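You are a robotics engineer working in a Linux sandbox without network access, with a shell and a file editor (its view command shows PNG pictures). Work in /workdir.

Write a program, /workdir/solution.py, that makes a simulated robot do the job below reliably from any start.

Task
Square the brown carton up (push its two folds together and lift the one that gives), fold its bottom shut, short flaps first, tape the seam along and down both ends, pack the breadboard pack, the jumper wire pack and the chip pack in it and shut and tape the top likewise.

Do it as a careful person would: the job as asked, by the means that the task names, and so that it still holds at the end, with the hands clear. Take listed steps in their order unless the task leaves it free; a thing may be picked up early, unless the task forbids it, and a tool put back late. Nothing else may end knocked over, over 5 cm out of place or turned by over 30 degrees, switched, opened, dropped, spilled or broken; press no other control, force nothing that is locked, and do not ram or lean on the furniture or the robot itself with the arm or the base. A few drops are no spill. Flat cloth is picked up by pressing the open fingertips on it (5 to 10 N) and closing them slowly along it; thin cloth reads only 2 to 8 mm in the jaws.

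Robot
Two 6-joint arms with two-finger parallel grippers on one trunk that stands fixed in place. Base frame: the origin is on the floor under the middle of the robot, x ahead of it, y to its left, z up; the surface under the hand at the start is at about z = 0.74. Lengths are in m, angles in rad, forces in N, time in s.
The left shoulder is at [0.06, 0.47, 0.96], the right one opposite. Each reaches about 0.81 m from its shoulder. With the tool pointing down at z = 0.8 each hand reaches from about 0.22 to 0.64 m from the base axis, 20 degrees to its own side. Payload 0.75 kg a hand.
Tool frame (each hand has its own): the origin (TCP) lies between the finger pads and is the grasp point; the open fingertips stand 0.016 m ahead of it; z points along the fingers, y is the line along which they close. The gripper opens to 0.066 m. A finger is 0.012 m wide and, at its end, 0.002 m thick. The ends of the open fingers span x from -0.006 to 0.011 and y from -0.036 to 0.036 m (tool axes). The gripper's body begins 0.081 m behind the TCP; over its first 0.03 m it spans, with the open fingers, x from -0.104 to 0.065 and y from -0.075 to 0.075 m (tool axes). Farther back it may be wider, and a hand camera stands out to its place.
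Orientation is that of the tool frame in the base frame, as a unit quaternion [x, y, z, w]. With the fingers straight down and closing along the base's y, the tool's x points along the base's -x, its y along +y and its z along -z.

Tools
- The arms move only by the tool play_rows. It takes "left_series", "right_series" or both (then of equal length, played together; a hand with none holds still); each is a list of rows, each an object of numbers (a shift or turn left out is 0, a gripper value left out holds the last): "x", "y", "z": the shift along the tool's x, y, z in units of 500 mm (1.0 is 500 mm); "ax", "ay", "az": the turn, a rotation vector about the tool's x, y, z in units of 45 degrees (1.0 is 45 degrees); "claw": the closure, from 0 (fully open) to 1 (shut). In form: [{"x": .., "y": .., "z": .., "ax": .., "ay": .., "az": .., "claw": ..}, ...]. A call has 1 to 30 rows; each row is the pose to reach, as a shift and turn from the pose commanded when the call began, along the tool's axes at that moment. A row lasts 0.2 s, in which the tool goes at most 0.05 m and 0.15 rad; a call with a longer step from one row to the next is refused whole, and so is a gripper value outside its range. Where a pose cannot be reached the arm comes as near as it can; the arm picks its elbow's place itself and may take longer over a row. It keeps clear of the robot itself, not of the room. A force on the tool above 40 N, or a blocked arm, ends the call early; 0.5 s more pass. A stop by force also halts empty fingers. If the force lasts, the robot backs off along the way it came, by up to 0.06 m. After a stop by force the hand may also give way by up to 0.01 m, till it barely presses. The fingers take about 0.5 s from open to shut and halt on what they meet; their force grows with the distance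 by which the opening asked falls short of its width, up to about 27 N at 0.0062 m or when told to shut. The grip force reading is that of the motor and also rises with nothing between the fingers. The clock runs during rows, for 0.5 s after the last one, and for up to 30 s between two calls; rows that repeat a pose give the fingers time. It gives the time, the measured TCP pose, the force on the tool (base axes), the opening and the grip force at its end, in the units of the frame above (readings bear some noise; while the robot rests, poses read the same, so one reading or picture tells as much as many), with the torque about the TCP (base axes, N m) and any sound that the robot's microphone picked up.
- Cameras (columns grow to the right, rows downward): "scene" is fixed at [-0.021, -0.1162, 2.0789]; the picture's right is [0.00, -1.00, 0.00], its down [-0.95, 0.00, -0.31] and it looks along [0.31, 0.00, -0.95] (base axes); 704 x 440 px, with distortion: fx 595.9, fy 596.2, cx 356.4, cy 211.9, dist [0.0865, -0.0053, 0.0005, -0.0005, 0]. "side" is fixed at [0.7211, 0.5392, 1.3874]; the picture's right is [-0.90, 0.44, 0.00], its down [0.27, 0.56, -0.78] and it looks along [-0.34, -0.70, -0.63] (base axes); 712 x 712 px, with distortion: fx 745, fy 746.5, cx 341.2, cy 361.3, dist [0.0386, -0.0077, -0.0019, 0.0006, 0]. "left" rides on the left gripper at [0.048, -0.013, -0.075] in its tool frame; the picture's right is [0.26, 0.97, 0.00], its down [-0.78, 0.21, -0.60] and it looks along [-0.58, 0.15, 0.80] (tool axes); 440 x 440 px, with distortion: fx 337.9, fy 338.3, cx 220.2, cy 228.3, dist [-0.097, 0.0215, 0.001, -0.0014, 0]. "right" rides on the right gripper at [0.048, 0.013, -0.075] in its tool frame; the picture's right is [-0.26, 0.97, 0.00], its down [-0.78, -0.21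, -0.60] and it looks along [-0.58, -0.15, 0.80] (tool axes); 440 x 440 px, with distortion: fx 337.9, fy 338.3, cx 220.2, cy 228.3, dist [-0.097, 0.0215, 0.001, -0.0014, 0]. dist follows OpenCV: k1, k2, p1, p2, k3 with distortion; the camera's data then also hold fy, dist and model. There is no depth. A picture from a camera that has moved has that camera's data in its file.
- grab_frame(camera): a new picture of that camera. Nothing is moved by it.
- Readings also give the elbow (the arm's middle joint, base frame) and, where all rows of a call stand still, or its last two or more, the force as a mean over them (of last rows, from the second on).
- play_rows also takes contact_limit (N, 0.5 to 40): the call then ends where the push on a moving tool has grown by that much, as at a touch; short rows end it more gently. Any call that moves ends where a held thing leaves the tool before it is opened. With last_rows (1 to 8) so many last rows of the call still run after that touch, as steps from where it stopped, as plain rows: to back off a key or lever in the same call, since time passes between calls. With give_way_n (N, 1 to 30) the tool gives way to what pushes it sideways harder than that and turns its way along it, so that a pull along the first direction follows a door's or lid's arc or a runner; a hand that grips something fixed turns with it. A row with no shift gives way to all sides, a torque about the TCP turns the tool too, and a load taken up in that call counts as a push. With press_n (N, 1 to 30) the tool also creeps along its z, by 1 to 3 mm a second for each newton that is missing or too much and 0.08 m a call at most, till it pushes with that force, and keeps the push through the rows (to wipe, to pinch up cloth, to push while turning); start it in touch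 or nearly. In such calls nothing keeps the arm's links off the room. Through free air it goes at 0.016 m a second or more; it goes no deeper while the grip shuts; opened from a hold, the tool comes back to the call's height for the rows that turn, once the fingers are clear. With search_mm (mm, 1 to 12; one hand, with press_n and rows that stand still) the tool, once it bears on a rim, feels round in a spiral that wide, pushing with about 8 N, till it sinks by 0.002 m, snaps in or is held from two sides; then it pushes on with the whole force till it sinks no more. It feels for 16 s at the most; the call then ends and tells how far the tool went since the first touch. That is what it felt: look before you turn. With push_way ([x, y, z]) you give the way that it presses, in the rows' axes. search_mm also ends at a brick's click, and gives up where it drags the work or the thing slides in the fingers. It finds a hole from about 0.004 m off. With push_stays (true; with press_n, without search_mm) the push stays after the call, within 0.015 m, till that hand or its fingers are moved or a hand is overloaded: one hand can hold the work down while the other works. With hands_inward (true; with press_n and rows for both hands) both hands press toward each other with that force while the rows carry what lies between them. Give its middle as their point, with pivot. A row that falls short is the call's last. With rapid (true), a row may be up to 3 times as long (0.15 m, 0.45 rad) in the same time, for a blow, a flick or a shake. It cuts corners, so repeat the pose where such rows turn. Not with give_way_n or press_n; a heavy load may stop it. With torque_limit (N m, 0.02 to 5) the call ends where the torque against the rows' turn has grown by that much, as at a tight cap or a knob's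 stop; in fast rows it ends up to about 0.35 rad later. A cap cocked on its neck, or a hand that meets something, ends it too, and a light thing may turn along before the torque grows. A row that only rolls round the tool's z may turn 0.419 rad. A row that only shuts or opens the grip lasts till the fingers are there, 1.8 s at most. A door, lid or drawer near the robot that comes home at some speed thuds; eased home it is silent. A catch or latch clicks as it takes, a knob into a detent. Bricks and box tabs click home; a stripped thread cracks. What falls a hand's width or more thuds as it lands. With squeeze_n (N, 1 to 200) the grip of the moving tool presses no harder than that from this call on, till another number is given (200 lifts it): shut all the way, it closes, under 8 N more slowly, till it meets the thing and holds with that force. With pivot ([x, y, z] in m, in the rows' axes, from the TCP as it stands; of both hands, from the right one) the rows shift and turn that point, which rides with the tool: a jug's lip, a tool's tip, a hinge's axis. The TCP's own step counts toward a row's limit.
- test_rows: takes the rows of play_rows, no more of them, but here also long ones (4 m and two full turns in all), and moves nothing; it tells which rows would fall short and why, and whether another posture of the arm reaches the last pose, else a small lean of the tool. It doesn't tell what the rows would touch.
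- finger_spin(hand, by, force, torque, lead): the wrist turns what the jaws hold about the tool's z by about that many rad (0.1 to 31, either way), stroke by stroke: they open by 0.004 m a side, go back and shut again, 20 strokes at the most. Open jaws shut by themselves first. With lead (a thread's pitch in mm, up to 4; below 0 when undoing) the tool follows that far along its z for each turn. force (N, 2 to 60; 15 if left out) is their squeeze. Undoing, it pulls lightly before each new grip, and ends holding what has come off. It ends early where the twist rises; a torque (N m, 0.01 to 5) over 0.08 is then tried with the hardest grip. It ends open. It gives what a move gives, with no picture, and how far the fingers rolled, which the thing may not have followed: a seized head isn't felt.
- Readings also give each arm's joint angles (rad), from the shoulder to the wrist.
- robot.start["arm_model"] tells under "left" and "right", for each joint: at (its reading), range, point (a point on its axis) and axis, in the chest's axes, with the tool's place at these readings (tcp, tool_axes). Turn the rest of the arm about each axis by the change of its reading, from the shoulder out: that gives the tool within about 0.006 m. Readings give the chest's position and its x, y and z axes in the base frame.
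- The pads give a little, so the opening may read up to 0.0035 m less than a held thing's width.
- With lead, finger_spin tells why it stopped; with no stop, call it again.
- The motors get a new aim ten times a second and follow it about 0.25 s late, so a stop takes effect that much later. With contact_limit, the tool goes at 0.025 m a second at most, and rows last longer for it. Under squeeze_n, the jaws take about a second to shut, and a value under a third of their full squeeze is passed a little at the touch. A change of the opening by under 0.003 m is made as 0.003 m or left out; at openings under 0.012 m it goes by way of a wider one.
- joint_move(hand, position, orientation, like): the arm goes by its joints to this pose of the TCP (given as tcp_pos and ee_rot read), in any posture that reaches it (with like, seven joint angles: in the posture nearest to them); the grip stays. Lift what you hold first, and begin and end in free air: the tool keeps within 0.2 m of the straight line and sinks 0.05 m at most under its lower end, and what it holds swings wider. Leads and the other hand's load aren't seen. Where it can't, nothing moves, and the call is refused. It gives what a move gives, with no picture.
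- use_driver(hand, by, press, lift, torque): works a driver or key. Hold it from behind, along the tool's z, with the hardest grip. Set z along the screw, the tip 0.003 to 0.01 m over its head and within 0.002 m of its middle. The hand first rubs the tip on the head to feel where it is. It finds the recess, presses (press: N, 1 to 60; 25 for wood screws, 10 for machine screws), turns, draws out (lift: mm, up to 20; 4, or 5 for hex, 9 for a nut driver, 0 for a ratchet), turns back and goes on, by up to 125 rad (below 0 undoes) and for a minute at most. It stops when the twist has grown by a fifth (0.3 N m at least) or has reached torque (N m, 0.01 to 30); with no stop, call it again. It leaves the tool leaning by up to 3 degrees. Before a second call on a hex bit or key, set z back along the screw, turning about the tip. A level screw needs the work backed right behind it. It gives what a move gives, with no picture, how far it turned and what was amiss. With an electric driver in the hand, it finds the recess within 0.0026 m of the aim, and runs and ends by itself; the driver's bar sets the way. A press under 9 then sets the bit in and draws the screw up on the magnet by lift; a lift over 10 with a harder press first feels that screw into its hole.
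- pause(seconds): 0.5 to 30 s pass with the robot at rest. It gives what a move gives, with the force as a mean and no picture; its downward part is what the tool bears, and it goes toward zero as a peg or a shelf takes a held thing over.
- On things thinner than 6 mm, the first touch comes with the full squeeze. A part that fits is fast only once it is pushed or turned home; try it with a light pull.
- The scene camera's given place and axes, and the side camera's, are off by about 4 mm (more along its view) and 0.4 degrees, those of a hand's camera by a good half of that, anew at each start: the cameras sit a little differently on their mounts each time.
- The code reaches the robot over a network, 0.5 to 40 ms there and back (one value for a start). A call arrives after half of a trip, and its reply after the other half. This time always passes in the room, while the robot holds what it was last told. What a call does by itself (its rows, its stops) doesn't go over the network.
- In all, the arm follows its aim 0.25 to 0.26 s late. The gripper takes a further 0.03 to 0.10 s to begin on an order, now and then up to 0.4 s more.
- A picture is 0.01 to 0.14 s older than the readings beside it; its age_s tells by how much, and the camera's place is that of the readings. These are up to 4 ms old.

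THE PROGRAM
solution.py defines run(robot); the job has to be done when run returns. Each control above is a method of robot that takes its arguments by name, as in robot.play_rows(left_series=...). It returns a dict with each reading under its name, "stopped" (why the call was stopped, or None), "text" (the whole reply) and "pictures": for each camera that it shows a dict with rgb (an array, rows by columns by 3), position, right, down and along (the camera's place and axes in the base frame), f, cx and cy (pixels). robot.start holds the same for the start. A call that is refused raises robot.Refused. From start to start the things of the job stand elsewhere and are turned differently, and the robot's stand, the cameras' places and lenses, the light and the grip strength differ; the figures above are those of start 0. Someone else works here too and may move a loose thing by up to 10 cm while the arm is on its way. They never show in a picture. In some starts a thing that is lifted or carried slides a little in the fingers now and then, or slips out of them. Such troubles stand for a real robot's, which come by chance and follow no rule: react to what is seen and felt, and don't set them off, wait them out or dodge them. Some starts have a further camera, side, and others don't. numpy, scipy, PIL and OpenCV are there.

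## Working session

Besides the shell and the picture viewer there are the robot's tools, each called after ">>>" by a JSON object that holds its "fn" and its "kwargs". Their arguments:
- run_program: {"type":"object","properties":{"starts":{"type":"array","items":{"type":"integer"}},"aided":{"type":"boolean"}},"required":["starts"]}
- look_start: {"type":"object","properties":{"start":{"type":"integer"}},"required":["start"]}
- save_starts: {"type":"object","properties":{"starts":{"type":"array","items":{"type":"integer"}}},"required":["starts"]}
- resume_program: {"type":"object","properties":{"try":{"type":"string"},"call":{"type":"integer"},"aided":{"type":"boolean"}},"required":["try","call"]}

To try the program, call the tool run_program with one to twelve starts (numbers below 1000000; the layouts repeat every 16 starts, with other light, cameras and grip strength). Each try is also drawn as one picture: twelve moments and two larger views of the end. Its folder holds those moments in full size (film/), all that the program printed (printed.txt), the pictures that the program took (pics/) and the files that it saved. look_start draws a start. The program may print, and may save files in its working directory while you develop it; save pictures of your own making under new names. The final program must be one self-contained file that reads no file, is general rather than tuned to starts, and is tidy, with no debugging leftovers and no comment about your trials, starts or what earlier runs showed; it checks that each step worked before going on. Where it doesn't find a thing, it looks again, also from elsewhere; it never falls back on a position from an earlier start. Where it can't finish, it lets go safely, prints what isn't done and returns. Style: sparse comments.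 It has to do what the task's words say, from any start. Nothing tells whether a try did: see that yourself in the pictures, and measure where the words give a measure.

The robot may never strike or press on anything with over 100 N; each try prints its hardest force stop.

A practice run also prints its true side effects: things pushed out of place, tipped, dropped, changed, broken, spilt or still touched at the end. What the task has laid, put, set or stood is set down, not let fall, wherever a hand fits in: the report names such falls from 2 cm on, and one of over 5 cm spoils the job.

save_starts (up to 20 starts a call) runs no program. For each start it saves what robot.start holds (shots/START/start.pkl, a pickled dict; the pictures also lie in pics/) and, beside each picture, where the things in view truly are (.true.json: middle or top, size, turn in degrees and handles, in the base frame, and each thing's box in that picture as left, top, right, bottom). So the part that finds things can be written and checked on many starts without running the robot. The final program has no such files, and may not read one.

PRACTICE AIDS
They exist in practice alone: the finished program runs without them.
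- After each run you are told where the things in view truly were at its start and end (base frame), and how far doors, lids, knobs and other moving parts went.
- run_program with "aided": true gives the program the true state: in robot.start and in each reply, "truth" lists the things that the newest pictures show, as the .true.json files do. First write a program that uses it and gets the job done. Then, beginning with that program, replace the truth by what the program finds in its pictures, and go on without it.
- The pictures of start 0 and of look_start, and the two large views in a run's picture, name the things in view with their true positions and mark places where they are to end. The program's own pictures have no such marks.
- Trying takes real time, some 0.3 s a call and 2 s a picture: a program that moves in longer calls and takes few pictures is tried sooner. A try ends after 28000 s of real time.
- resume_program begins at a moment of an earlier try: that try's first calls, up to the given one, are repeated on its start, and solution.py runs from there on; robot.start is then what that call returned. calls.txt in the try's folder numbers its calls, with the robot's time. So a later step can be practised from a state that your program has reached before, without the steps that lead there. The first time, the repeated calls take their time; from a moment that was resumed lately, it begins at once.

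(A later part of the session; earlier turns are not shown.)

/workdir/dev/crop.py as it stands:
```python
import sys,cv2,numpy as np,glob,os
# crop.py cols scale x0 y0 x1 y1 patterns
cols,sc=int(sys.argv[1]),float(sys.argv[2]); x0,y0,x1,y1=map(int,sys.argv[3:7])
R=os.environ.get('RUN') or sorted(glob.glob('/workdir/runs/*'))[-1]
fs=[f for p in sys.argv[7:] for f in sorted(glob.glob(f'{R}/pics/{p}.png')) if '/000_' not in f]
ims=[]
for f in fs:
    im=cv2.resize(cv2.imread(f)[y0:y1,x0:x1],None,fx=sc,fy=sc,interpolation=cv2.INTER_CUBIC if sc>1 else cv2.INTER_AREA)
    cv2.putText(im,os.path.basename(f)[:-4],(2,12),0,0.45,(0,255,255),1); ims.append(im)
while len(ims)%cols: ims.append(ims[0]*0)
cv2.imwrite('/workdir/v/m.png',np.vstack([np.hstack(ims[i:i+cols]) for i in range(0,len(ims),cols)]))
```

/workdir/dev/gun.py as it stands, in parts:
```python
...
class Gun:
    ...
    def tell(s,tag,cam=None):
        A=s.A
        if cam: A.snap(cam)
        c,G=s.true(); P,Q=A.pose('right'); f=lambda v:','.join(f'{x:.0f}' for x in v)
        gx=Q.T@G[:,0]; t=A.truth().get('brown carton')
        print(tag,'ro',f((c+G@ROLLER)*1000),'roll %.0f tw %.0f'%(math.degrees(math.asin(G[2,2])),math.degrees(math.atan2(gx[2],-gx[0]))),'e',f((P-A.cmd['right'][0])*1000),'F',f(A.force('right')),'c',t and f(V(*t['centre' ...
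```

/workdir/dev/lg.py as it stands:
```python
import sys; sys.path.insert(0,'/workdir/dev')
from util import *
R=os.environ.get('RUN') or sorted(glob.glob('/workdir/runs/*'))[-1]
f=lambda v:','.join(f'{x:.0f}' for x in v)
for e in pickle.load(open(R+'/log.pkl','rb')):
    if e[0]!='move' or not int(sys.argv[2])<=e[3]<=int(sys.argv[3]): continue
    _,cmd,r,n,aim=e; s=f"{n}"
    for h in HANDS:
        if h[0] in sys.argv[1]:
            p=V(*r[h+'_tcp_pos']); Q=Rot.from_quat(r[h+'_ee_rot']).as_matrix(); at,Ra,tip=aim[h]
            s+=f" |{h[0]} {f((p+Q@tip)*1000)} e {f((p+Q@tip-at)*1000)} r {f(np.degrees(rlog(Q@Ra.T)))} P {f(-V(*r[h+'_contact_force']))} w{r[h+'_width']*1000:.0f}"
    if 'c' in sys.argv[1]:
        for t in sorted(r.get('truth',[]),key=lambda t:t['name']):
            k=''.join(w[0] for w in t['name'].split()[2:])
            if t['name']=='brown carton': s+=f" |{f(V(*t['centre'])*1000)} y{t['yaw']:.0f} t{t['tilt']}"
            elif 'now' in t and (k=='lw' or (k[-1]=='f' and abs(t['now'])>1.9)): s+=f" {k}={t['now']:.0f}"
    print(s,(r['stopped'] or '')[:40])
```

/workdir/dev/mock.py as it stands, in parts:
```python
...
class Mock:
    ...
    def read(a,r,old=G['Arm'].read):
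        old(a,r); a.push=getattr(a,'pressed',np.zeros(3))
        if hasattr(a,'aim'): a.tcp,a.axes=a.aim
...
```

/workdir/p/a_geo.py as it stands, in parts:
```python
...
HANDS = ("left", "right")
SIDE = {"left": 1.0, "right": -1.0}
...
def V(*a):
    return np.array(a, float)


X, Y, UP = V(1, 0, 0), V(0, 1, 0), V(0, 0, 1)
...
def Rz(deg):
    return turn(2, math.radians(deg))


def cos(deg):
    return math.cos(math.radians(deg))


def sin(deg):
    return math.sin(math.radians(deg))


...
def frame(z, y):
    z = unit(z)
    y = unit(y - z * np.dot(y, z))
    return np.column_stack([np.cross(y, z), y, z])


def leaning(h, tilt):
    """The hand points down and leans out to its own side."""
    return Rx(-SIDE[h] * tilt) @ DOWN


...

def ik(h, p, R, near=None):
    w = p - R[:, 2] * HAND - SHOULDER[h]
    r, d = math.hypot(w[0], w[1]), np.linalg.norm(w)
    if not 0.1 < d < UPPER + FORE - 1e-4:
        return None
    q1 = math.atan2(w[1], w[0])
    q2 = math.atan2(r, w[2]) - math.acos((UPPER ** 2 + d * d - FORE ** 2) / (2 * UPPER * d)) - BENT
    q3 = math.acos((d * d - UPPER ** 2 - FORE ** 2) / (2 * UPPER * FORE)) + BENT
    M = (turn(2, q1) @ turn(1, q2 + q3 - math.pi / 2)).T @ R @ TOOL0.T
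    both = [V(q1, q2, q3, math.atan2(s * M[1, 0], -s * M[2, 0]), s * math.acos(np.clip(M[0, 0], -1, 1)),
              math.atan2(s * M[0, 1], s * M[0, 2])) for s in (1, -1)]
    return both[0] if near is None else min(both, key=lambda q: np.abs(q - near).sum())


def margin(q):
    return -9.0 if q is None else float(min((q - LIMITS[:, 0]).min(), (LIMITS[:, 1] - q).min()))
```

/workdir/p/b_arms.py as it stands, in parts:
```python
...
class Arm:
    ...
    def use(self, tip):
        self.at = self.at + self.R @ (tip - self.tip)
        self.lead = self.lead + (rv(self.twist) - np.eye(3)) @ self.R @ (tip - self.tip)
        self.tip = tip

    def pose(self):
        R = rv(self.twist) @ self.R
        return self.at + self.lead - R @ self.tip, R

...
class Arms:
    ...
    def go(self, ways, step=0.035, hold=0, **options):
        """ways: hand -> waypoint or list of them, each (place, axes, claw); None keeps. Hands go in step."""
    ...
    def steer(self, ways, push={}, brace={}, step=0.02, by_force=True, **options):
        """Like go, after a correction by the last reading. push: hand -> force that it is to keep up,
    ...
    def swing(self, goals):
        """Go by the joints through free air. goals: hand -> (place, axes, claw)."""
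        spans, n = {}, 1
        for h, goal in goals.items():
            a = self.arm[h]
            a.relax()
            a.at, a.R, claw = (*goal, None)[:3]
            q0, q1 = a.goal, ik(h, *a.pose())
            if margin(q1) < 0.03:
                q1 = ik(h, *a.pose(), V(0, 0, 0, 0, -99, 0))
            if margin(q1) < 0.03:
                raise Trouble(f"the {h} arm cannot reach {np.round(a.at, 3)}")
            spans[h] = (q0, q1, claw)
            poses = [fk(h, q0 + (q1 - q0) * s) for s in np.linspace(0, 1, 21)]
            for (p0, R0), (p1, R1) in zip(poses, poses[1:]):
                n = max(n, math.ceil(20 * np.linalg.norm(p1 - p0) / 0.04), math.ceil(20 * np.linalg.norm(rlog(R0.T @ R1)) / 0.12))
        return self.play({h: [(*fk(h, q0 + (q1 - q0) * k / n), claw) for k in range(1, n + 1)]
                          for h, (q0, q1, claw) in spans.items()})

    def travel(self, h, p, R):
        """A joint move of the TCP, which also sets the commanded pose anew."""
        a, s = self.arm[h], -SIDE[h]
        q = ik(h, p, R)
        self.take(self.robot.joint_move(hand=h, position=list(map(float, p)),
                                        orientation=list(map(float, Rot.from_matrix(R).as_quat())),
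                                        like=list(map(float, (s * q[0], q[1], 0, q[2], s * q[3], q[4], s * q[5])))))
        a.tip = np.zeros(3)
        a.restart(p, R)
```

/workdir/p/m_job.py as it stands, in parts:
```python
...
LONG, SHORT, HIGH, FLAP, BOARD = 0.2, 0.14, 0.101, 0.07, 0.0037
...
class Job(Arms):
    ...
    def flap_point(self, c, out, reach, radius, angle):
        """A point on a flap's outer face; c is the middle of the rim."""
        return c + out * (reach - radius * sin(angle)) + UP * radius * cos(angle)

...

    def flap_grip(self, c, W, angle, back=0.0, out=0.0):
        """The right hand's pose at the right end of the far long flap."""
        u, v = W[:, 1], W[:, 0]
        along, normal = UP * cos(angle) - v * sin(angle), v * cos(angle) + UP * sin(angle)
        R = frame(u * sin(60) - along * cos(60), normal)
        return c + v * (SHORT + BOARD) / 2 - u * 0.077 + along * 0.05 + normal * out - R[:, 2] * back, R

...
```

View /workdir/v/m.png

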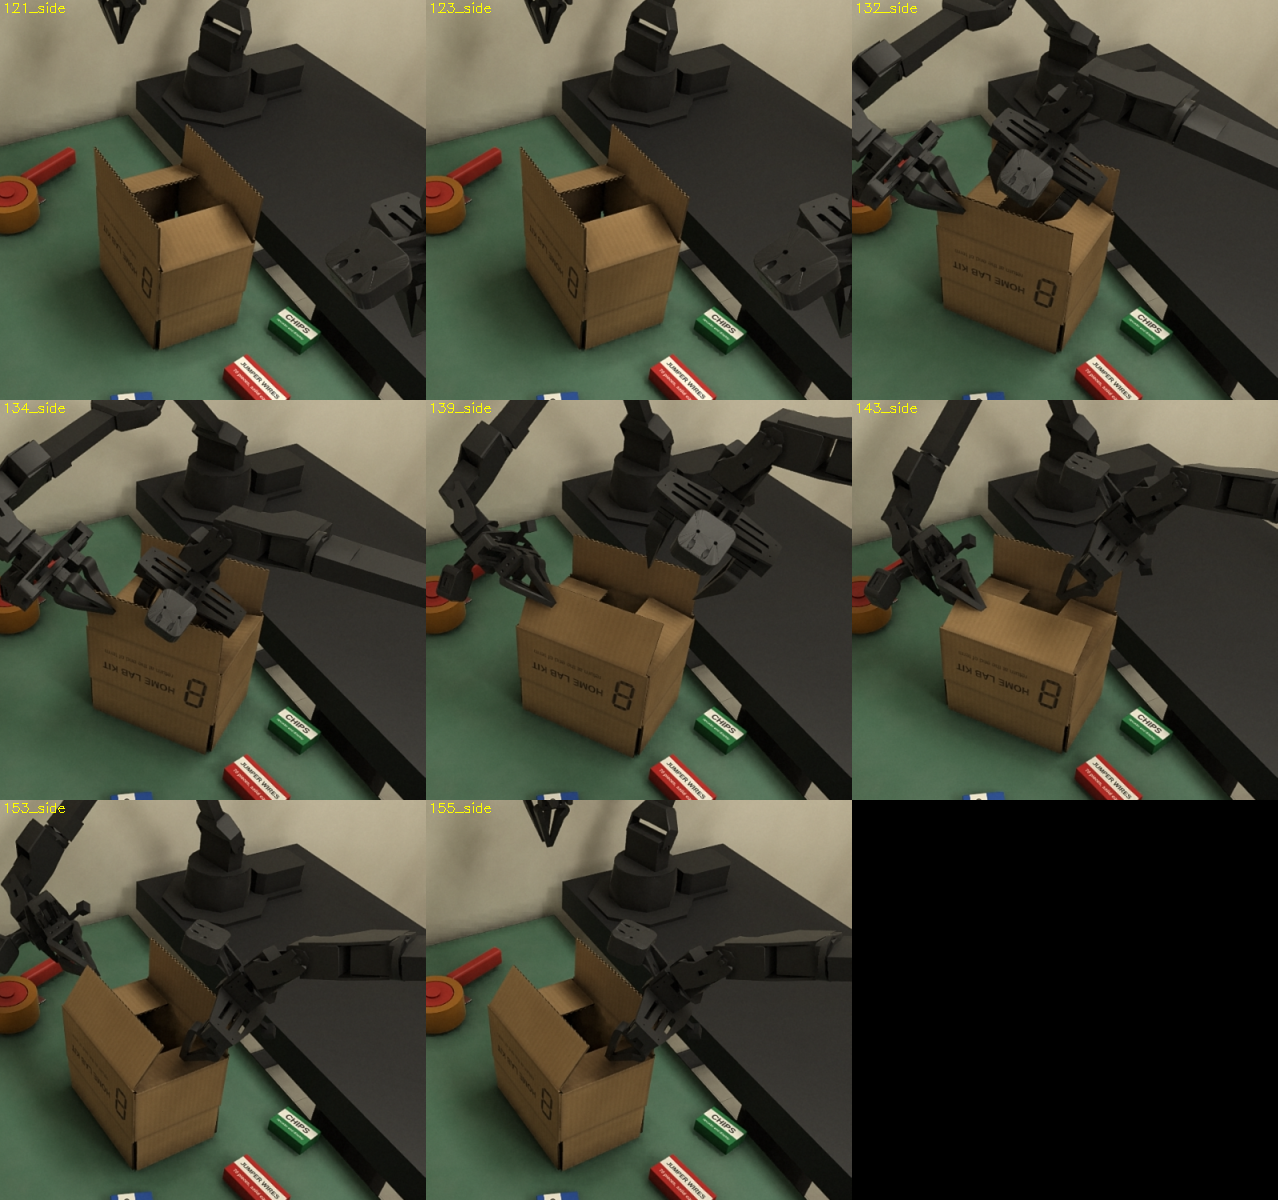

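```bash
cd /workdir; cat dev/gun.py; cat dev/g1.py; cat dev/mock.py; python3 - <<'E'
import re
s=open('p/m_job.py').read()
i=s.index('    def flap_grip')
s=s[:i]+'''    def flap_grip(self, h, c, W, angle, back=0.0, out=0.0):
        """The right hand's pose at the right end of the far long flap, or the left's at the left end of the near one."""
        u, v = -SIDE[h] * W[:, 1], -SIDE[h] * W[:, 0]
        along, normal = UP * cos(angle) - v * sin(angle), v * cos(angle) + UP * sin(angle)
        R = frame(u * sin(60) - along * cos(60), normal)
        return c + v * (SHORT + BOARD) / 2 - u * 0.077 + along * 0.05 + normal * out - R[:, 2] * back, R

    def fold_long(self, c0, W0, c, W):
        """The right hand takes the far long flap, moves the carton to c, W and folds that flap while the
        left keeps the short flaps down. Then the left folds the near one and is left holding both."""
        L, R = self.left, self.right
        u, v = W[:, 1], W[:, 0]
        near = lambda r, angle: self.flap_point(c, -v, SHORT / 2, r, angle) + BOARD * (UP * sin(angle) - v * cos(angle))
        R.use(np.zeros(3))
        self.swing({"right": (*self.flap_grip("right", c0, W0, 0, 0.07), 0)})
        self.steer({"right": self.flap_grip("right", c0, W0, 0)})
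        self.steer({"right": (None, None, 1)}, hold=4)
        self.go({"right": self.flap_grip("right", c + UP * 0.002, W, 0)}, 0.01)
        L.use(V(0, -0.0345, 0.015))
        spot = c - u * 0.047
        self.swing({"left": (spot + UP * 0.13 + u * 0.12, W @ leaning("left", 25), 0)})
        self.steer({"left": [(spot + UP * 0.075 + u * 0.05,), (spot + UP * 0.06 + v * 0.015,)], "right": self.flap_grip("right", c, W, 0)})
        self.steer({"left": [(spot - UP * 0.004 + v * 0.015,), (spot - UP * 0.006 - v * 0.004,)]}, step=0.008)
        tell(self, "held", hands=HANDS)
        for angle in (20, 40):
            self.steer({"right": self.flap_grip("right", c, W, angle)}, step=0.012)
        self.go({"left": [(L.at + UP * 0.06 + u * 0.01,), (L.at + UP * 0.13 + u * 0.1,)]}, 0.015)
        self.steer({"right": [self.flap_grip("right", c, W, angle) for angle in (54, 70)]}, step=0.012)
        L.use(np.zeros(3))
        self.swing({"left": (*self.flap_grip("left", c, W, 0, 0.07), 0)})
        self.steer({"left": self.flap_grip("left", c, W, 0)})
        self.steer({"left": (None, None, 1)}, hold=4)
        tell(self, "near", "side", hands=HANDS)
        for angle in (25, 50, 72):
            self.steer({"left": self.flap_grip("left", c, W, angle)}, step=0.012)
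            tell(self, angle, hands=HANDS)
        self.go({"left": self.flap_grip("left", c, W, 42)}, 0.02)
        self.go({"left": (None, None, 0.5)}, hold=3)
        self.go({"left": self.flap_grip("left", c, W, 42, 0.08)}, 0.02)
        tell(self, "free", "side", hands=HANDS)
        L.use(V(0, -0.0335, 0.015))
        self.swing({"left": (near(0.055, 38) + UP * 0.04, W @ leaning("left", 38) @ Rz(90), 0)})
        for r, angle in ((0.052, 40), (0.045, 58), (0.039, 74)):
            self.steer({"left": (near(r, angle),)}, brace={"left": -UP * (angle - 40) / 4}, step=0.008)
            tell(self, angle, hands=HANDS)
        self.go({"right": (*self.flap_grip("right", c, W, 70, 0, 0.006), 0.7)}, hold=3)
        self.go({"right": self.flap_grip("right", c, W, 70, 0.08, 0.006)}, 0.015)
        self.steer({"left": (near(0.037, 90),)}, {"left": -UP * 18}, step=0.008, by_force=False)
        tell(self, "long", "side", hands=HANDS)
'''
open('p/m_job.py','w').write(s)
E
./mk dev/x.py 37 end long; python3 dev/mock.py 6 | tail -5
```

```text
from scipy.optimize import least_squares
def gunR(az,lean):
    z=-V(math.cos(math.radians(az)),math.sin(math.radians(az)),0); x=V(0,0,-1)
    return np.column_stack([x,np.cross(z,x),z])@Rz(lean)
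ROLLER=V(0.141,-0.05,0); GRASP=V(-0.055,-0.018,-0.004)
EYE={'left':(V(0.048,-0.013,-0.075),unit(V(-0.58,0.15,0.8))),'right':(V(0.048,0.013,-0.075),unit(V(-0.58,-0.15,0.8)))}
def look(h,target,az,down,dist):
    d=V(math.cos(math.radians(az))*math.cos(math.radians(down)),math.sin(math.radians(az))*math.cos(math.radians(down)),-math.sin(math.radians(down)))
    side=V(-math.sin(math.radians(az)),math.cos(math.radians(az)),0)
    R=frame(d,side)@frame(EYE[h][1],V(0,1,0)).T
    return (target-d*dist-R@EYE[h][0],R)
def truegun(t,R0):
    c=V(*t['centre']); hd=V(*t['handles'][0])-c
    def res(x):
        R=rv(x)@R0; y=math.radians(t['yaw'])
        return np.r_[(R@V(-0.0935,-0.0175,0)-hd)/0.0005,(math.degrees(math.acos(R[2,2]))-t['tilt'])/0.4,(R[1,0]*math.cos(y)-R[0,0]*math.sin(y))/0.01,x/0.2]
    return c,rv(least_squares(res,np.zeros(3)).x)@R0
class Gun:
    def __init__(s,A): s.A=A; s.TG=Ry(-40)@DOWN; s.PG=GRASP
    def pick(s,g,x=-0.055):
        A=s.A; G=Rz(g['yaw']); p=V(*g['centre'])+G@V(x,-0.018,-0.004); R=G@DOWN
        A.go(right=[(p+V(0,0,0.08),R,0),(p,R,0)],hold=1)
        A.go(right=(None,None,1),hold=5)
        A.go(right=(p+V(0,0,0.22),R),step=0.02,hold=2)
    def true(s): return truegun(s.A.truth()['red tape gun'],s.A.pose('right')[1]@s.TG.T)
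    def learn(s):
        c,G=s.true(); p,R=s.A.cmd['right']; s.TG=G.T@R; s.PG=G.T@(p-c)
    def at(s,r,lean,az=90):
        G=gunR(az,lean); return (r+G@(s.PG-ROLLER),G@s.TG)
    def tell(s,tag,cam=None):
        A=s.A
        if cam: A.snap(cam)
        c,G=s.true(); P,Q=A.pose('right'); f=lambda v:','.join(f'{x:.0f}' for x in v)
        gx=Q.T@G[:,0]; t=A.truth().get('brown carton')
        print(tag,'ro',f((c+G@ROLLER)*1000),'roll %.0f tw %.0f'%(math.degrees(math.asin(G[2,2])),math.degrees(math.atan2(gx[2],-gx[0]))),'e',f((P-A.cmd['right'][0])*1000),'F',f(A.force('right')),'c',t and f(V(*t['centre'])*1000),*[l for l in A.last['text'].split('\n') if 'sound' in l or 'heard' in l])
def run(robot):
    A = Arms(robot); U=Gun(A)
    A.sync('left',V(0.3,0.2,1.0),DOWN); A.sync('right',V(0.3,-0.3,1.0),DOWN)
    T=A.truth('scene'); c=V(*T['brown carton']['centre'])
    U.pick(T['red tape gun'])
    r0=V(c[0]+0.04,c[1]+0.025,0.80)
    A.swing(right=U.at(r0,0),left=look('left',V(r0[0]-0.03,r0[1],0.77),-110,25,0.26))
    for x,y,lean,dd in ((0.36,-0.085,0,1),(0.39,-0.085,0,-1),(0.44,-0.085,60,-1),(0.52,-0.2,30,-0.3),(0.36,-0.085,-45,-1)):
        r0=V(x,y,0.8)
        A.go(right=U.at(r0+V(0,0,0.02),lean))
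        for i in range(1):
            A.snap('left'); U.learn(); A.go(right=[U.at(r0+V(0,0,0.02),lean),U.at(r0,lean)],hold=1)
        for z in np.arange(0.755,0.70,-0.005):
            A.go(right=U.at(V(r0[0],r0[1],z),lean),step=0.005,hold=1)
            if A.force('right')[2]>7: break
        A.go(right=(None,None),hold=5); U.tell(f'l{lean} z{z:.3f}')
        d=0.08*dd
        A.go(right=U.at(V(r0[0]+d,r0[1],z),lean),step=0.005,hold=1); U.tell(f'd{d}')
        A.go(right=U.at(V(r0[0]+d,r0[1],0.81),lean),step=0.01,hold=1); U.tell(f'up','left')
    save()
# kinematic dry run of solution.py: python3 dev/mock.py START
import sys,os,copy,runpy; sys.path.insert(0,'/workdir/dev')
from util import *
WARN=[]
class Refused(Exception): pass
class Mock:
    Refused=Refused
    def __init__(s,n):
        s.start=pickle.load(open(f'/workdir/shots/{n}/start.pkl','rb')); s.r=copy.deepcopy(s.start); s.T={}
        for f in glob.glob(f'/workdir/shots/{n}/pics/*.true.json'):
            for t in json.load(open(f))['things']: s.T[t['name']]=t
        s.start['truth']=s.r['truth']=list(s.T.values()); s.r['stopped']=None; s.held=None
        s.P={h:(V(*s.r[h+'_tcp_pos']),Rot.from_quat(s.r[h+'_ee_rot']).as_matrix()) for h in HANDS}
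    def set(s,h,p,R,like=None):
        q=ik(h,p,R,joints_of(s.r,h) if like is None else like); assert margin(q)>0,(h,p,q); g=SIGN[h]
        if like is None and (abs(q[4])<0.2 or np.abs(q-joints_of(s.r,h)).max()>0.4): WARN.append((round(s.r['time_s']),h[0],round(q[4],2)))
        s.P[h]=(p,R); s.r[h+'_tcp_pos']=list(p); s.r[h+'_ee_rot']=list(Rot.from_matrix(R).as_quat()); s.r[h+'_joint angles']=[g*q[0],q[1],0,q[2],g*q[3],q[4],g*q[5]]
        if h=='right' and s.held:
            t=s.T['red tape gun']; G=R@s.held[1]; c=p+R@s.held[0]
            t.update(centre=list(c),yaw=math.degrees(math.atan2(G[1,0],G[0,0])),tilt=math.degrees(math.acos(G[2,2])),handles=[list(c+G@V(-0.0935,-0.0175,0))])
    def play_rows(s,**kw):
        for h in HANDS:
            rows=kw.get(h+'_series')
            if not rows: continue
            assert len(rows)<=30
            p0,R0=s.P[h]
            for r in rows:
                p=p0+R0@V(*[r.get(k,0) for k in 'xyz'])*0.5; R=R0@rv(V(*[r.get('a'+k,0) for k in 'xyz'])*math.pi/4)
                assert np.linalg.norm(p-s.P[h][0])<0.0501*(3 if kw.get('rapid') else 1)
                s.set(h,p,R)
                if 'claw' in r:
                    s.r[h+'_width']=0.066*(1-r['claw']); t=s.T['red tape gun']
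                    if h=='right' and r['claw']>0.9 and not s.held and np.linalg.norm(p-V(*t['handles'][0]))<0.06:
                        G=Rz(t['yaw']); W=G@Ry(40); s.held=(R.T@W@G.T@(V(*t['centre'])-p),R.T@W)
            n=len(rows)
        s.r['time_s']+=0.5+0.2*n
        return copy.copy(s.r)
    def joint_move(s,hand,position,orientation,like=None):
        s.set(hand,V(*position),Rot.from_quat(orientation).as_matrix(),like and joints_of({hand+'_joint angles':like},hand)); return copy.copy(s.r)
    def pause(s,seconds): return copy.copy(s.r)
    def grab_frame(s,camera): return dict(pictures={camera:s.start['pictures'][camera]},truth=s.r['truth'])
os.makedirs('/tmp/mock',exist_ok=True); os.chdir('/tmp/mock')
SIGN={"left":-1,"right":1}
m=Mock(int(sys.argv[1]))
import io,contextlib,traceback
o=io.StringIO()
try:
    G={}; exec(compile(open('/workdir/solution.py').read(),'/workdir/solution.py','exec'),G)
    def read(a,r,old=G['Arm'].read):
        old(a,r); a.push=getattr(a,'pressed',np.zeros(3))
        if hasattr(a,'aim'): a.tcp,a.axes=a.aim
    G['Arm'].read=read
    def feel(J,hands,way=V(0,0,-1),force=5,far=0.04,step=0):
        J.go({h:(J.arm[h].at+way*min(0.012,far/2),) for h in hands}); return {h:J.arm[h].pos for h in hands}
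    G['Arms'].feel=feel; G['check']=lambda *a:0
    if G.get('RESUME'):
        st=pickle.loads(G['_z'].decompress(G['_b64'].b64decode(G['RESUME'][2])))
        for h in HANDS: m.set(h,*st['arm'][h]['cmd'],st['arm'][h]['q'])
        R=glob.glob('/workdir/runs/'+os.environ.get('RES','none')+'*/log.pkl')
    with contextlib.redirect_stdout(o): G['run'](m)
    print('mock ok, t=%.0f'%m.r['time_s'])
except Exception:
    print(o.getvalue()[-300:]); print(''.join(traceback.format_exc().splitlines(True)[-12:])[-900:])
w={}
for t,h,q in WARN: w[t,h]=min(w.get((t,h),9),abs(q))
if w: print('singular:',' '.join(f'{t}{h}:{q}' for (t,h),q in w.items())[:400])
if len(sys.argv)>2: print(o.getvalue())
resume 037_start6 100
  File "/workdir/solution.py", line 185, in order
    raise Trouble(f"the {self.side} arm cannot reach {np.round(p, 3)}")
Trouble: the left arm cannot reach [ 0.275 -0.059  0.956]

singular: 37l:0.16
```

```bash
cd /workdir; cat > dev/env.py <<'E'
import glob,os
exec(''.join(open(f).read() for f in sorted(glob.glob('/workdir/p/*.py'))))
E
python3 - <<'E'
exec(open('dev/env.py').read())
c,W=V(0.36,-0.09,0.913),Rz(38)
for h in HANDS:
  for flip in (0,180):
    for a,b in ((0,0.07),(0,0),(25,0),(50,0),(72,0)):
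        p,R=Job.flap_grip(None,h,c,W,a,b); R=R@Rz(flip)
        print(h,flip,a,b,ik(h,p,R).round(2),ik(h,p,R,V(0,0,0,0,-99,0)).round(2))
E
```

```text
left 0 0 0.07 [-1.43  0.15  1.95  1.44  0.45  1.44] [-1.43  0.15  1.95 -1.7  -0.45 -1.7 ]
left 0 0 0 [-1.35  0.36  1.76  1.52  0.38  1.38] [-1.35  0.36  1.76 -1.62 -0.38 -1.76]
left 0 25 0 [-1.21  0.32  1.88  2.81  0.17 -0.19] [-1.21  0.32  1.88 -0.33 -0.17  2.95]
left 0 50 0 [-1.08  0.37  1.96 -2.63  0.48 -1.33] [-1.08  0.37  1.96  0.51 -0.48  1.82]
left 0 72 0 [-1.01  0.49  1.99 -2.59  0.82 -1.63] [-1.01  0.49  1.99  0.56 -0.82  1.51]
left 180 0 0.07 [-1.43  0.15  1.95  1.44  0.45 -1.7 ] [-1.43  0.15  1.95 -1.7  -0.45  1.44]
left 180 0 0 [-1.35  0.36  1.76  1.52  0.38 -1.76] [-1.35  0.36  1.76 -1.62 -0.38  1.38]
left 180 25 0 [-1.21  0.32  1.88  2.81  0.17  2.95] [-1.21  0.32  1.88 -0.33 -0.17 -0.19]
left 180 50 0 [-1.08  0.37  1.96 -2.63  0.48  1.82] [-1.08  0.37  1.96  0.51 -0.48 -1.33]
left 180 72 0 [-1.01  0.49  1.99 -2.59  0.82  1.51] [-1.01  0.49  1.99  0.56 -0.82 -1.63]
right 0 0 0.07 [0.32 0.93 0.61 1.03 1.88 1.41] [ 0.32  0.93  0.61 -2.11 -1.88 -1.73]
right 0 0 0 [0.42 0.84 0.91 1.01 1.69 1.29] [ 0.42  0.84  0.91 -2.13 -1.69 -1.85]
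right 0 25 0 [0.39 0.62 1.37 1.12 1.42 0.69] [ 0.39  0.62  1.37 -2.02 -1.42 -2.45]
right 0 50 0 [0.36 0.54 1.66 1.36 1.29 0.05] [0.36 0.54 1.66 1.36 1.29 0.05]
right 0 72 0 [ 0.34  0.58  1.8   1.59  1.34 -0.53] [ 0.34  0.58  1.8  -1.55 -1.34  2.61]
right 180 0 0.07 [ 0.32  0.93  0.61  1.03  1.88 -1.73] [ 0.32  0.93  0.61 -2.11 -1.88  1.41]
right 180 0 0 [ 0.42  0.84  0.91  1.01  1.69 -1.85] [ 0.42  0.84  0.91 -2.13 -1.69  1.29]
right 180 25 0 [ 0.39  0.62  1.37  1.12  1.42 -2.45] [ 0.39  0.62  1.37 -2.02 -1.42  0.69]
right 180 50 0 [ 0.36  0.54  1.66  1.36  1.29 -3.1 ] [ 0.36  0.54  1.66 -1.78 -1.29  0.05]
right 180 72 0 [0.34 0.58 1.8  1.59 1.34 2.61] [ 0.34  0.58  1.8  -1.55 -1.34 -0.53]
```

```bash
cd /workdir; python3 - <<'E'
exec(open('dev/env.py').read())
def grip(h,c,W,angle,tilt,back=0):
    u, v = -SIDE[h] * W[:, 1], -SIDE[h] * W[:, 0]
    along, normal = UP * cos(angle) - v * sin(angle), v * cos(angle) + UP * sin(angle)
    R = frame(u * sin(tilt) - along * cos(tilt), normal)
    return c + v * (SHORT + BOARD) / 2 - u * 0.077 + along * 0.05 - R[:, 2] * back, R
for yaw in (0,20,38):
 c,W=V(0.36,-0.09,0.913),Rz(yaw)
 for tilt in (45,60,75):
  for flip in (0,180):
   for br in (99,-99):
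    q=V(0,0,0,0,br,0); Q=[]
    for a,b in [(0,0.07)]+[(a,0) for a in range(0,73,4)]:
        p,R=grip('left',c,W,a,tilt,b); q=ik('left',p,R@Rz(flip),q); Q.append(q)
    Q=np.array(Q); j=np.abs(np.diff(Q[1:],axis=0)).max()
    if min(map(margin,Q))>0.05 and j<1: print(yaw,tilt,flip,br,'q5 %.2f jump %.2f margin %.2f'%(np.abs(Q[:,4]).min(),j,min(map(margin,Q))),Q[0].round(1))
E
```

```text
0 45 0 99 q5 0.59 jump 0.07 margin 0.36 [-0.9  0.1  1.8 -0.7  0.7 -2. ]
0 45 0 -99 q5 0.59 jump 0.07 margin 0.30 [-0.9  0.1  1.8  2.4 -0.7  1.1]
0 45 180 99 q5 0.59 jump 0.07 margin 0.36 [-0.9  0.1  1.8 -0.7  0.7  1.1]
0 45 180 -99 q5 0.59 jump 0.07 margin 0.36 [-0.9  0.1  1.8 -0.7  0.7  1.1]
0 60 0 99 q5 0.54 jump 0.09 margin 0.49 [-0.8  0.1  2.  -1.4  0.6 -1.3]
0 60 0 -99 q5 0.54 jump 0.09 margin 0.49 [-0.8  0.1  2.   1.7 -0.6  1.8]
0 60 180 99 q5 0.54 jump 0.09 margin 0.49 [-0.8  0.1  2.  -1.4  0.6  1.8]
0 60 180 -99 q5 0.54 jump 0.09 margin 0.49 [-0.8  0.1  2.   1.7 -0.6 -1.3]
0 75 0 99 q5 0.76 jump 0.10 margin 0.57 [-0.8  0.2  2.2 -2.   0.9 -0.7]
0 75 0 -99 q5 0.76 jump 0.10 margin 0.57 [-0.8  0.2  2.2  1.2 -0.9  2.4]
0 75 180 99 q5 0.76 jump 0.10 margin 0.57 [-0.8  0.2  2.2  1.2 -0.9 -0.7]
0 75 180 -99 q5 0.76 jump 0.10 margin 0.57 [-0.8  0.2  2.2  1.2 -0.9 -0.7]
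20 45 180 99 q5 0.35 jump 0.20 margin 0.58 [-1.2  0.1  1.9 -0.1  0.4  0.1]
20 45 180 -99 q5 0.35 jump 0.20 margin 0.58 [-1.2  0.1  1.9 -0.1  0.4  0.1]
20 60 0 99 q5 0.07 jump 0.46 margin 0.36 [-1.2  0.   2.1 -2.3  0.1 -0.8]
20 60 0 -99 q5 0.07 jump 0.46 margin 0.33 [-1.2  0.   2.1  0.9 -0.1  2.3]
20 60 180 99 q5 0.07 jump 0.46 margin 0.66 [-1.2  0.   2.1  0.9 -0.1 -0.8]
20 60 180 -99 q5 0.07 jump 0.46 margin 0.66 [-1.2  0.   2.1  0.9 -0.1 -0.8]
20 75 180 99 q5 0.53 jump 0.12 margin 0.69 [-1.2  0.1  2.3  0.1 -0.6 -0.1]
20 75 180 -99 q5 0.53 jump 0.12 margin 0.69 [-1.2  0.1  2.3  0.1 -0.6 -0.1]
38 45 180 99 q5 0.26 jump 0.31 margin 0.70 [-1.4  0.2  1.7  0.6  0.6 -0.8]
38 45 180 -99 q5 0.26 jump 0.31 margin 0.70 [-1.4  0.2  1.7  0.6  0.6 -0.8]
38 60 180 -99 q5 0.17 jump 0.42 margin 0.73 [-1.4  0.1  1.9 -1.7 -0.4  1.4]
38 75 180 99 q5 0.58 jump 0.12 margin 0.71 [-1.5  0.2  2.1 -0.9 -0.7  0.6]
38 75 180 -99 q5 0.58 jump 0.12 margin 0.71 [-1.5  0.2  2.1 -0.9 -0.7  0.6]
```

```bash
cd /workdir; python3 - <<'E'
s=open('p/m_job.py').read()
s=s.replace('''        R = frame(u * sin(60) - along * cos(60), normal)
''','''        tilt = 75 if h == "left" else 60
        R = frame(u * sin(tilt) - along * cos(tilt), -SIDE[h] * normal)
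''')
open('p/m_job.py','w').write(s)
E
./mk dev/x.py 37 end long; python3 dev/mock.py 6 | tail -5
```

```text
resume 037_start6 100
                             ~~~~~~~^^^^^^^^^^^^^^^^^^^^^^^^^^^^^^^^^^^^^^^^^^^^^^^^^^^^^^^^^^^^^^^^^^^^^
  File "/workdir/solution.py", line 185, in order
    raise Trouble(f"the {self.side} arm cannot reach {np.round(p, 3)}")
Trouble: the left arm cannot reach [ 0.268 -0.064  0.96 ]
```

```bash
cd /workdir; python3 - <<'E'
s=open('p/b_arms.py').read()
s=s.replace('''            q0, q1 = a.goal, ik(h, *a.pose())
            if margin(q1) < 0.03:
                q1 = ik(h, *a.pose(), V(0, 0, 0, 0, -99, 0))
''','''            q0, q1 = a.goal, posture(h, *a.pose())
''')
open('p/b_arms.py','w').write(s)
s=open('p/a_geo.py').read()
s=s.replace('''def ik(h, p, R, near=None):
    w =''','''def postures(h, p, R):
    w =''').replace('''        return None
    q1 =''','''        return []
    q1 =''').replace('''    both = [V(q1, q2, q3, math.atan2(s * M[1, 0], -s * M[2, 0]), s * math.acos(np.clip(M[0, 0], -1, 1)),
              math.atan2(s * M[0, 1], s * M[0, 2])) for s in (1, -1)]
    return both[0] if near is None else min(both, key=lambda q: np.abs(q - near).sum())
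''','''    return [V(q1, q2, q3, math.atan2(s * M[1, 0], -s * M[2, 0]), s * math.acos(np.clip(M[0, 0], -1, 1)),
              math.atan2(s * M[0, 1], s * M[0, 2])) for s in (1, -1)]


def ik(h, p, R, near):
    return min(postures(h, p, R), key=lambda q: np.abs(q - near).sum(), default=None)


def posture(h, p, R):
    """The joint angles for a pose, with the forearm rolled as little as its limits allow."""
    return min(postures(h, p, R), key=lambda q: (margin(q) < 0.05, abs(q[3]) - 0.7 * (q[4] > 0)), default=None)
''')
open('p/a_geo.py','w').write(s)
s=open('p/b_arms.py').read()
s=s.replace("q = ik(h, p, R)\n","q = posture(h, p, R)\n")
open('p/b_arms.py','w').write(s)
E
./mk dev/x.py 37 end long; python3 dev/mock.py 6 | tail -5
```

```text
resume 037_start6 100
mock ok, t=56
singular: 25l:0.0 43l:0.02
```

>>> {"fn": "resume_program", "kwargs": {"try": "037_start6", "call": 100, "aided": true}}

```text
start 6: the program ran to its end; ended at 171 s after 34 calls; force stops 0; side effects: kit carton left bottom is still touched; kit carton back bottom is still touched; kit carton front bottom is still touched; picture: runs/041_start6/film.png
truly, at the start (base frame, m): brown carton middle [0.311, -0.117, 0.742], turned -91.0 degrees; breadboard pack middle [0.513, 0.094, 0.75], turned -108.0 degrees; brown carton inside top [0.267, -0.116, 0.813], turned -91.0 degrees; jumper wire pack middle [0.334, 0.111, 0.753], turned 100.0 degrees; chip pack middle [0.224, 0.051, 0.752], turned 103.0 degrees; brown carton back wall middle [0.308, -0.257, 0.751], turned to 178.0 degrees (shut 90.0, open 0.0); brown carton back top flap middle [0.395, -0.259, 0.751], turned to 0.0 degrees (shut 90.0, open 0.0); brown carton back bottom flap middle [0.222, -0.255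, 0.751], turned to 0.0 degrees (shut 90.0, open 0.0); brown carton front top flap middle [0.398, -0.119, 0.742], turned to 0.0 degrees (shut 90.0, open 0.0); brown carton left wall middle [0.312, -0.087, 0.748], turned to 2.0 degrees (shut 90.0, open 0.0); brown carton left top flap middle [0.394, -0.089, 0.748], turned to 0.0 degrees (shut 90.0, open 0.0); brown carton front bottom flap middle [0.225, -0.115, 0.742], turned to 0.0 degrees (shut 90.0, open 0.0); brown carton left bottom flap middle [0.23, -0.085, 0.748], turned to 0.0 degrees (shut 90.0, open 0.0); red tape gun middle [0.502, -0.425, 0.769], turned 23.0 degrees; red meter lead middle [0.57, 0.408, 0.806]; black meter lead middle [0.577, 0.406, 0.806]
truly, at the end (base frame, m): brown carton middle [0.271, -0.16, 0.861], turned -53.0 degrees; breadboard pack middle [0.513, 0.094, 0.75], turned -108.0 degrees; brown carton inside top [0.328, -0.117, 0.906], turned -53.0 degrees; jumper wire pack middle [0.334, 0.111, 0.753], turned 100.0 degrees; chip pack middle [0.224, 0.051, 0.752], turned 103.0 degrees; brown carton back bottom flap middle [0.364, -0.096, 0.931], turned to 58.0 degrees (shut 90.0, open 0.0); brown carton back wall middle [0.388, -0.078, 0.861], turned to 92.2 degrees (shut 90.0, open 0.0); brown carton left bottom flap middle [0.288, -0.066, 0.899], turned to 105.3 degrees (shut 90.0, open 0.0); brown carton left wall middle [0.268, -0.038, 0.861], turned to 87.8 degrees (shut 90.0, open 0.0); brown carton right bottom flap middle [0.37, -0.171, 0.909], turned to 88.7 degrees (shut 90.0, open 0.0); brown carton front bottom flap middle [0.289, -0.146, 0.939], turned to 41.6 degrees (shut 90.0, open 0.0); brown carton back top flap middle [0.389, -0.078, 0.775], turned to -0.3 degrees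 (shut 90.0, open 0.0); brown carton right wall middle [0.391, -0.2, 0.861], turned to 87.8 degrees (shut 90.0, open 0.0); brown carton left top flap middle [0.268, -0.038, 0.779], turned to 0.0 degrees (shut 90.0, open 0.0); brown carton front top flap middle [0.273, -0.158, 0.775], turned to 4.7 degrees (shut 90.0, open 0.0); brown carton right top flap middle [0.391, -0.2, 0.779], turned to -0.0 degrees (shut 90.0, open 0.0)
truly, parts that move: brown carton back wall turns from 90 (shut) to 0 (open) degrees: 178 at the start, 92 to 178 on the way, 92.2 at the end; brown carton back top flap turns from 90 (shut) to 0 (open) degrees: 0 at the start, -1.6 to 3.3 on the way, -0.3 at the end; brown carton back bottom flap turns from 90 (shut) to 0 (open) degrees: 0 at the start, -2.8 to 68.7 on the way, 58 at the end; brown carton front top flap turns from 90 (shut) to 0 (open) degrees: 0 at the start, 0 to 4.7 on the way, 4.7 at the end; brown carton left wall turns from 90 (shut) to 0 (open) degrees: 2 at the start, 2 to 88 on the way, 87.8 at the end; brown carton left top flap turns from 90 (shut) to 0 (open) degrees: 0 at the start, 0 to 0 on the way, 0 at the end; brown carton front bottom flap turns from 90 (shut) to 0 (open) degrees: 0 at the start, -1.5 to 69.8 on the way, 41.6 at the end; brown carton left bottom flap turns from 90 (shut) to 0 (open) degrees: 0 at the start, 0 to 107.4 on the way, 105.3 at the end
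box 358,-107,861 -89.0 90
<held@109> bbf=-3 lbf=107 lw=87 rbf=98 | 300,-133,861 y-53 t90 | L 395,-126,909 e 9,4,2 P 1,-4,-3 | R 462,-105,964 e -2,2,1 P 4,2,-2 
<near@117> bbf=68 btf=2 lbf=87 lw=87 rbf=89 | 307,-137,862 y-52 t90 | L 250,-77,965 e -6,-3,2 P 3,-2,-1 | R 430,-138,930 e 3,-3,0 P -1,-1,-6 
<25@118> bbf=68 fbf=20 lbf=88 lw=87 rbf=89 | 307,-134,861 y-54 t90 | L 260,-67,962 e -12,-6,4 P 1,7,-3 | R 431,-138,930 e 4,-3,0 P -1,-2,-6 
<50@119> bbf=68 fbf=46 lbf=88 lw=88 rbf=89 | 308,-135,861 y-54 t90 | L 271,-58,952 e -15,-8,6 P 6,-2,-7 | R 431,-138,930 e 4,-3,0 P -2,-1,-6 
<72@120> bbf=68 fbf=67 lbf=89 lw=88 rbf=89 | 309,-136,861 y-54 t90 | L 277,-54,939 e -17,-10,10 P 7,-3,-12 | R 432,-139,930 e 5,-4,0 P -2,-2,-8 
<free@124> bbf=68 fbf=32 lbf=88 lw=87 rbf=89 | 309,-131,861 y-56 t90 | L 252,19,961 e 6,2,-4 P -1,3,2 | R 433,-140,930 e 6,-4,0 P -1,1,-8 
<40@126> bbf=68 fbf=54 lbf=89 lw=88 rbf=89 | 308,-134,861 y-55 t90 | L 346,-106,962 e 17,8,7 P -0,-7,-8 | R 432,-141,930 e 5,-6,0 P 1,4,-10 
<58@127> bbf=68 fbf=69 lbf=89 lw=88 rbf=89 | 308,-135,861 y-55 t90 | L 353,-102,946 e 20,9,6 P -1,-8,-19 | R 432,-141,930 e 5,-6,-0 P 3,5,-10 
<74@128> bbf=69 fbf=69 lbf=89 lw=88 rbf=89 | 308,-135,861 y-55 t90 | L 355,-103,945 e 21,8,17 P 0,-12,-27 | R 431,-142,930 e 4,-6,-0 P 2,5,-9 
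<long@132> bbf=58 fbf=42 ftf=5 lbf=106 lw=88 rbf=89 | 271,-160,861 y-53 t90 | L 327,-109,892 e -7,1,-25 P 2,-3,-22 | R 444,-216,943 e 2,-4,-7 P -3,-1,3 
<long@134> bbf=58 fbf=42 ftf=5 lbf=105 lw=88 rbf=89 | 271,-160,861 y-53 t90
```

```bash
cd /workdir; ls runs/041_start6/pics | grep png | tr '\n' ' '; python3 dev/crop.py 2 1.1 180 30 712 530 '1[3-9]?_side'; python3 dev/lg.py l 124 133
```

```text
121_side.png 122_scene.png 123_side.png 142_side.png 150_side.png 159_side.png 162_side.png 125 |l 331,-114,997 e 2,1,-2 r 0,-0,0 P 1,-4,1 w66 
126 |l 346,-106,962 e 17,8,7 r -0,-1,1 P -0,-7,-8 w65 
127 |l 353,-102,946 e 20,9,6 r -0,-0,1 P -1,-8,-19 w64 
128 |l 355,-103,945 e 21,8,17 r -1,-0,0 P 0,-12,-27 w64 
129 |l 354,-104,944 e 21,7,16 r -1,-0,1 P -1,-8,-25 w65 
130 |l 328,-108,902 e -6,3,-25 r 3,1,-2 P -1,1,-4 w66 
131 |l 327,-109,892 e -7,1,-25 r 1,1,-1 P 2,-3,-22 w66 
133 |l 326,-109,892 e -8,1,-25 r 1,1,-1 P 1,-2,-23 w66 
```

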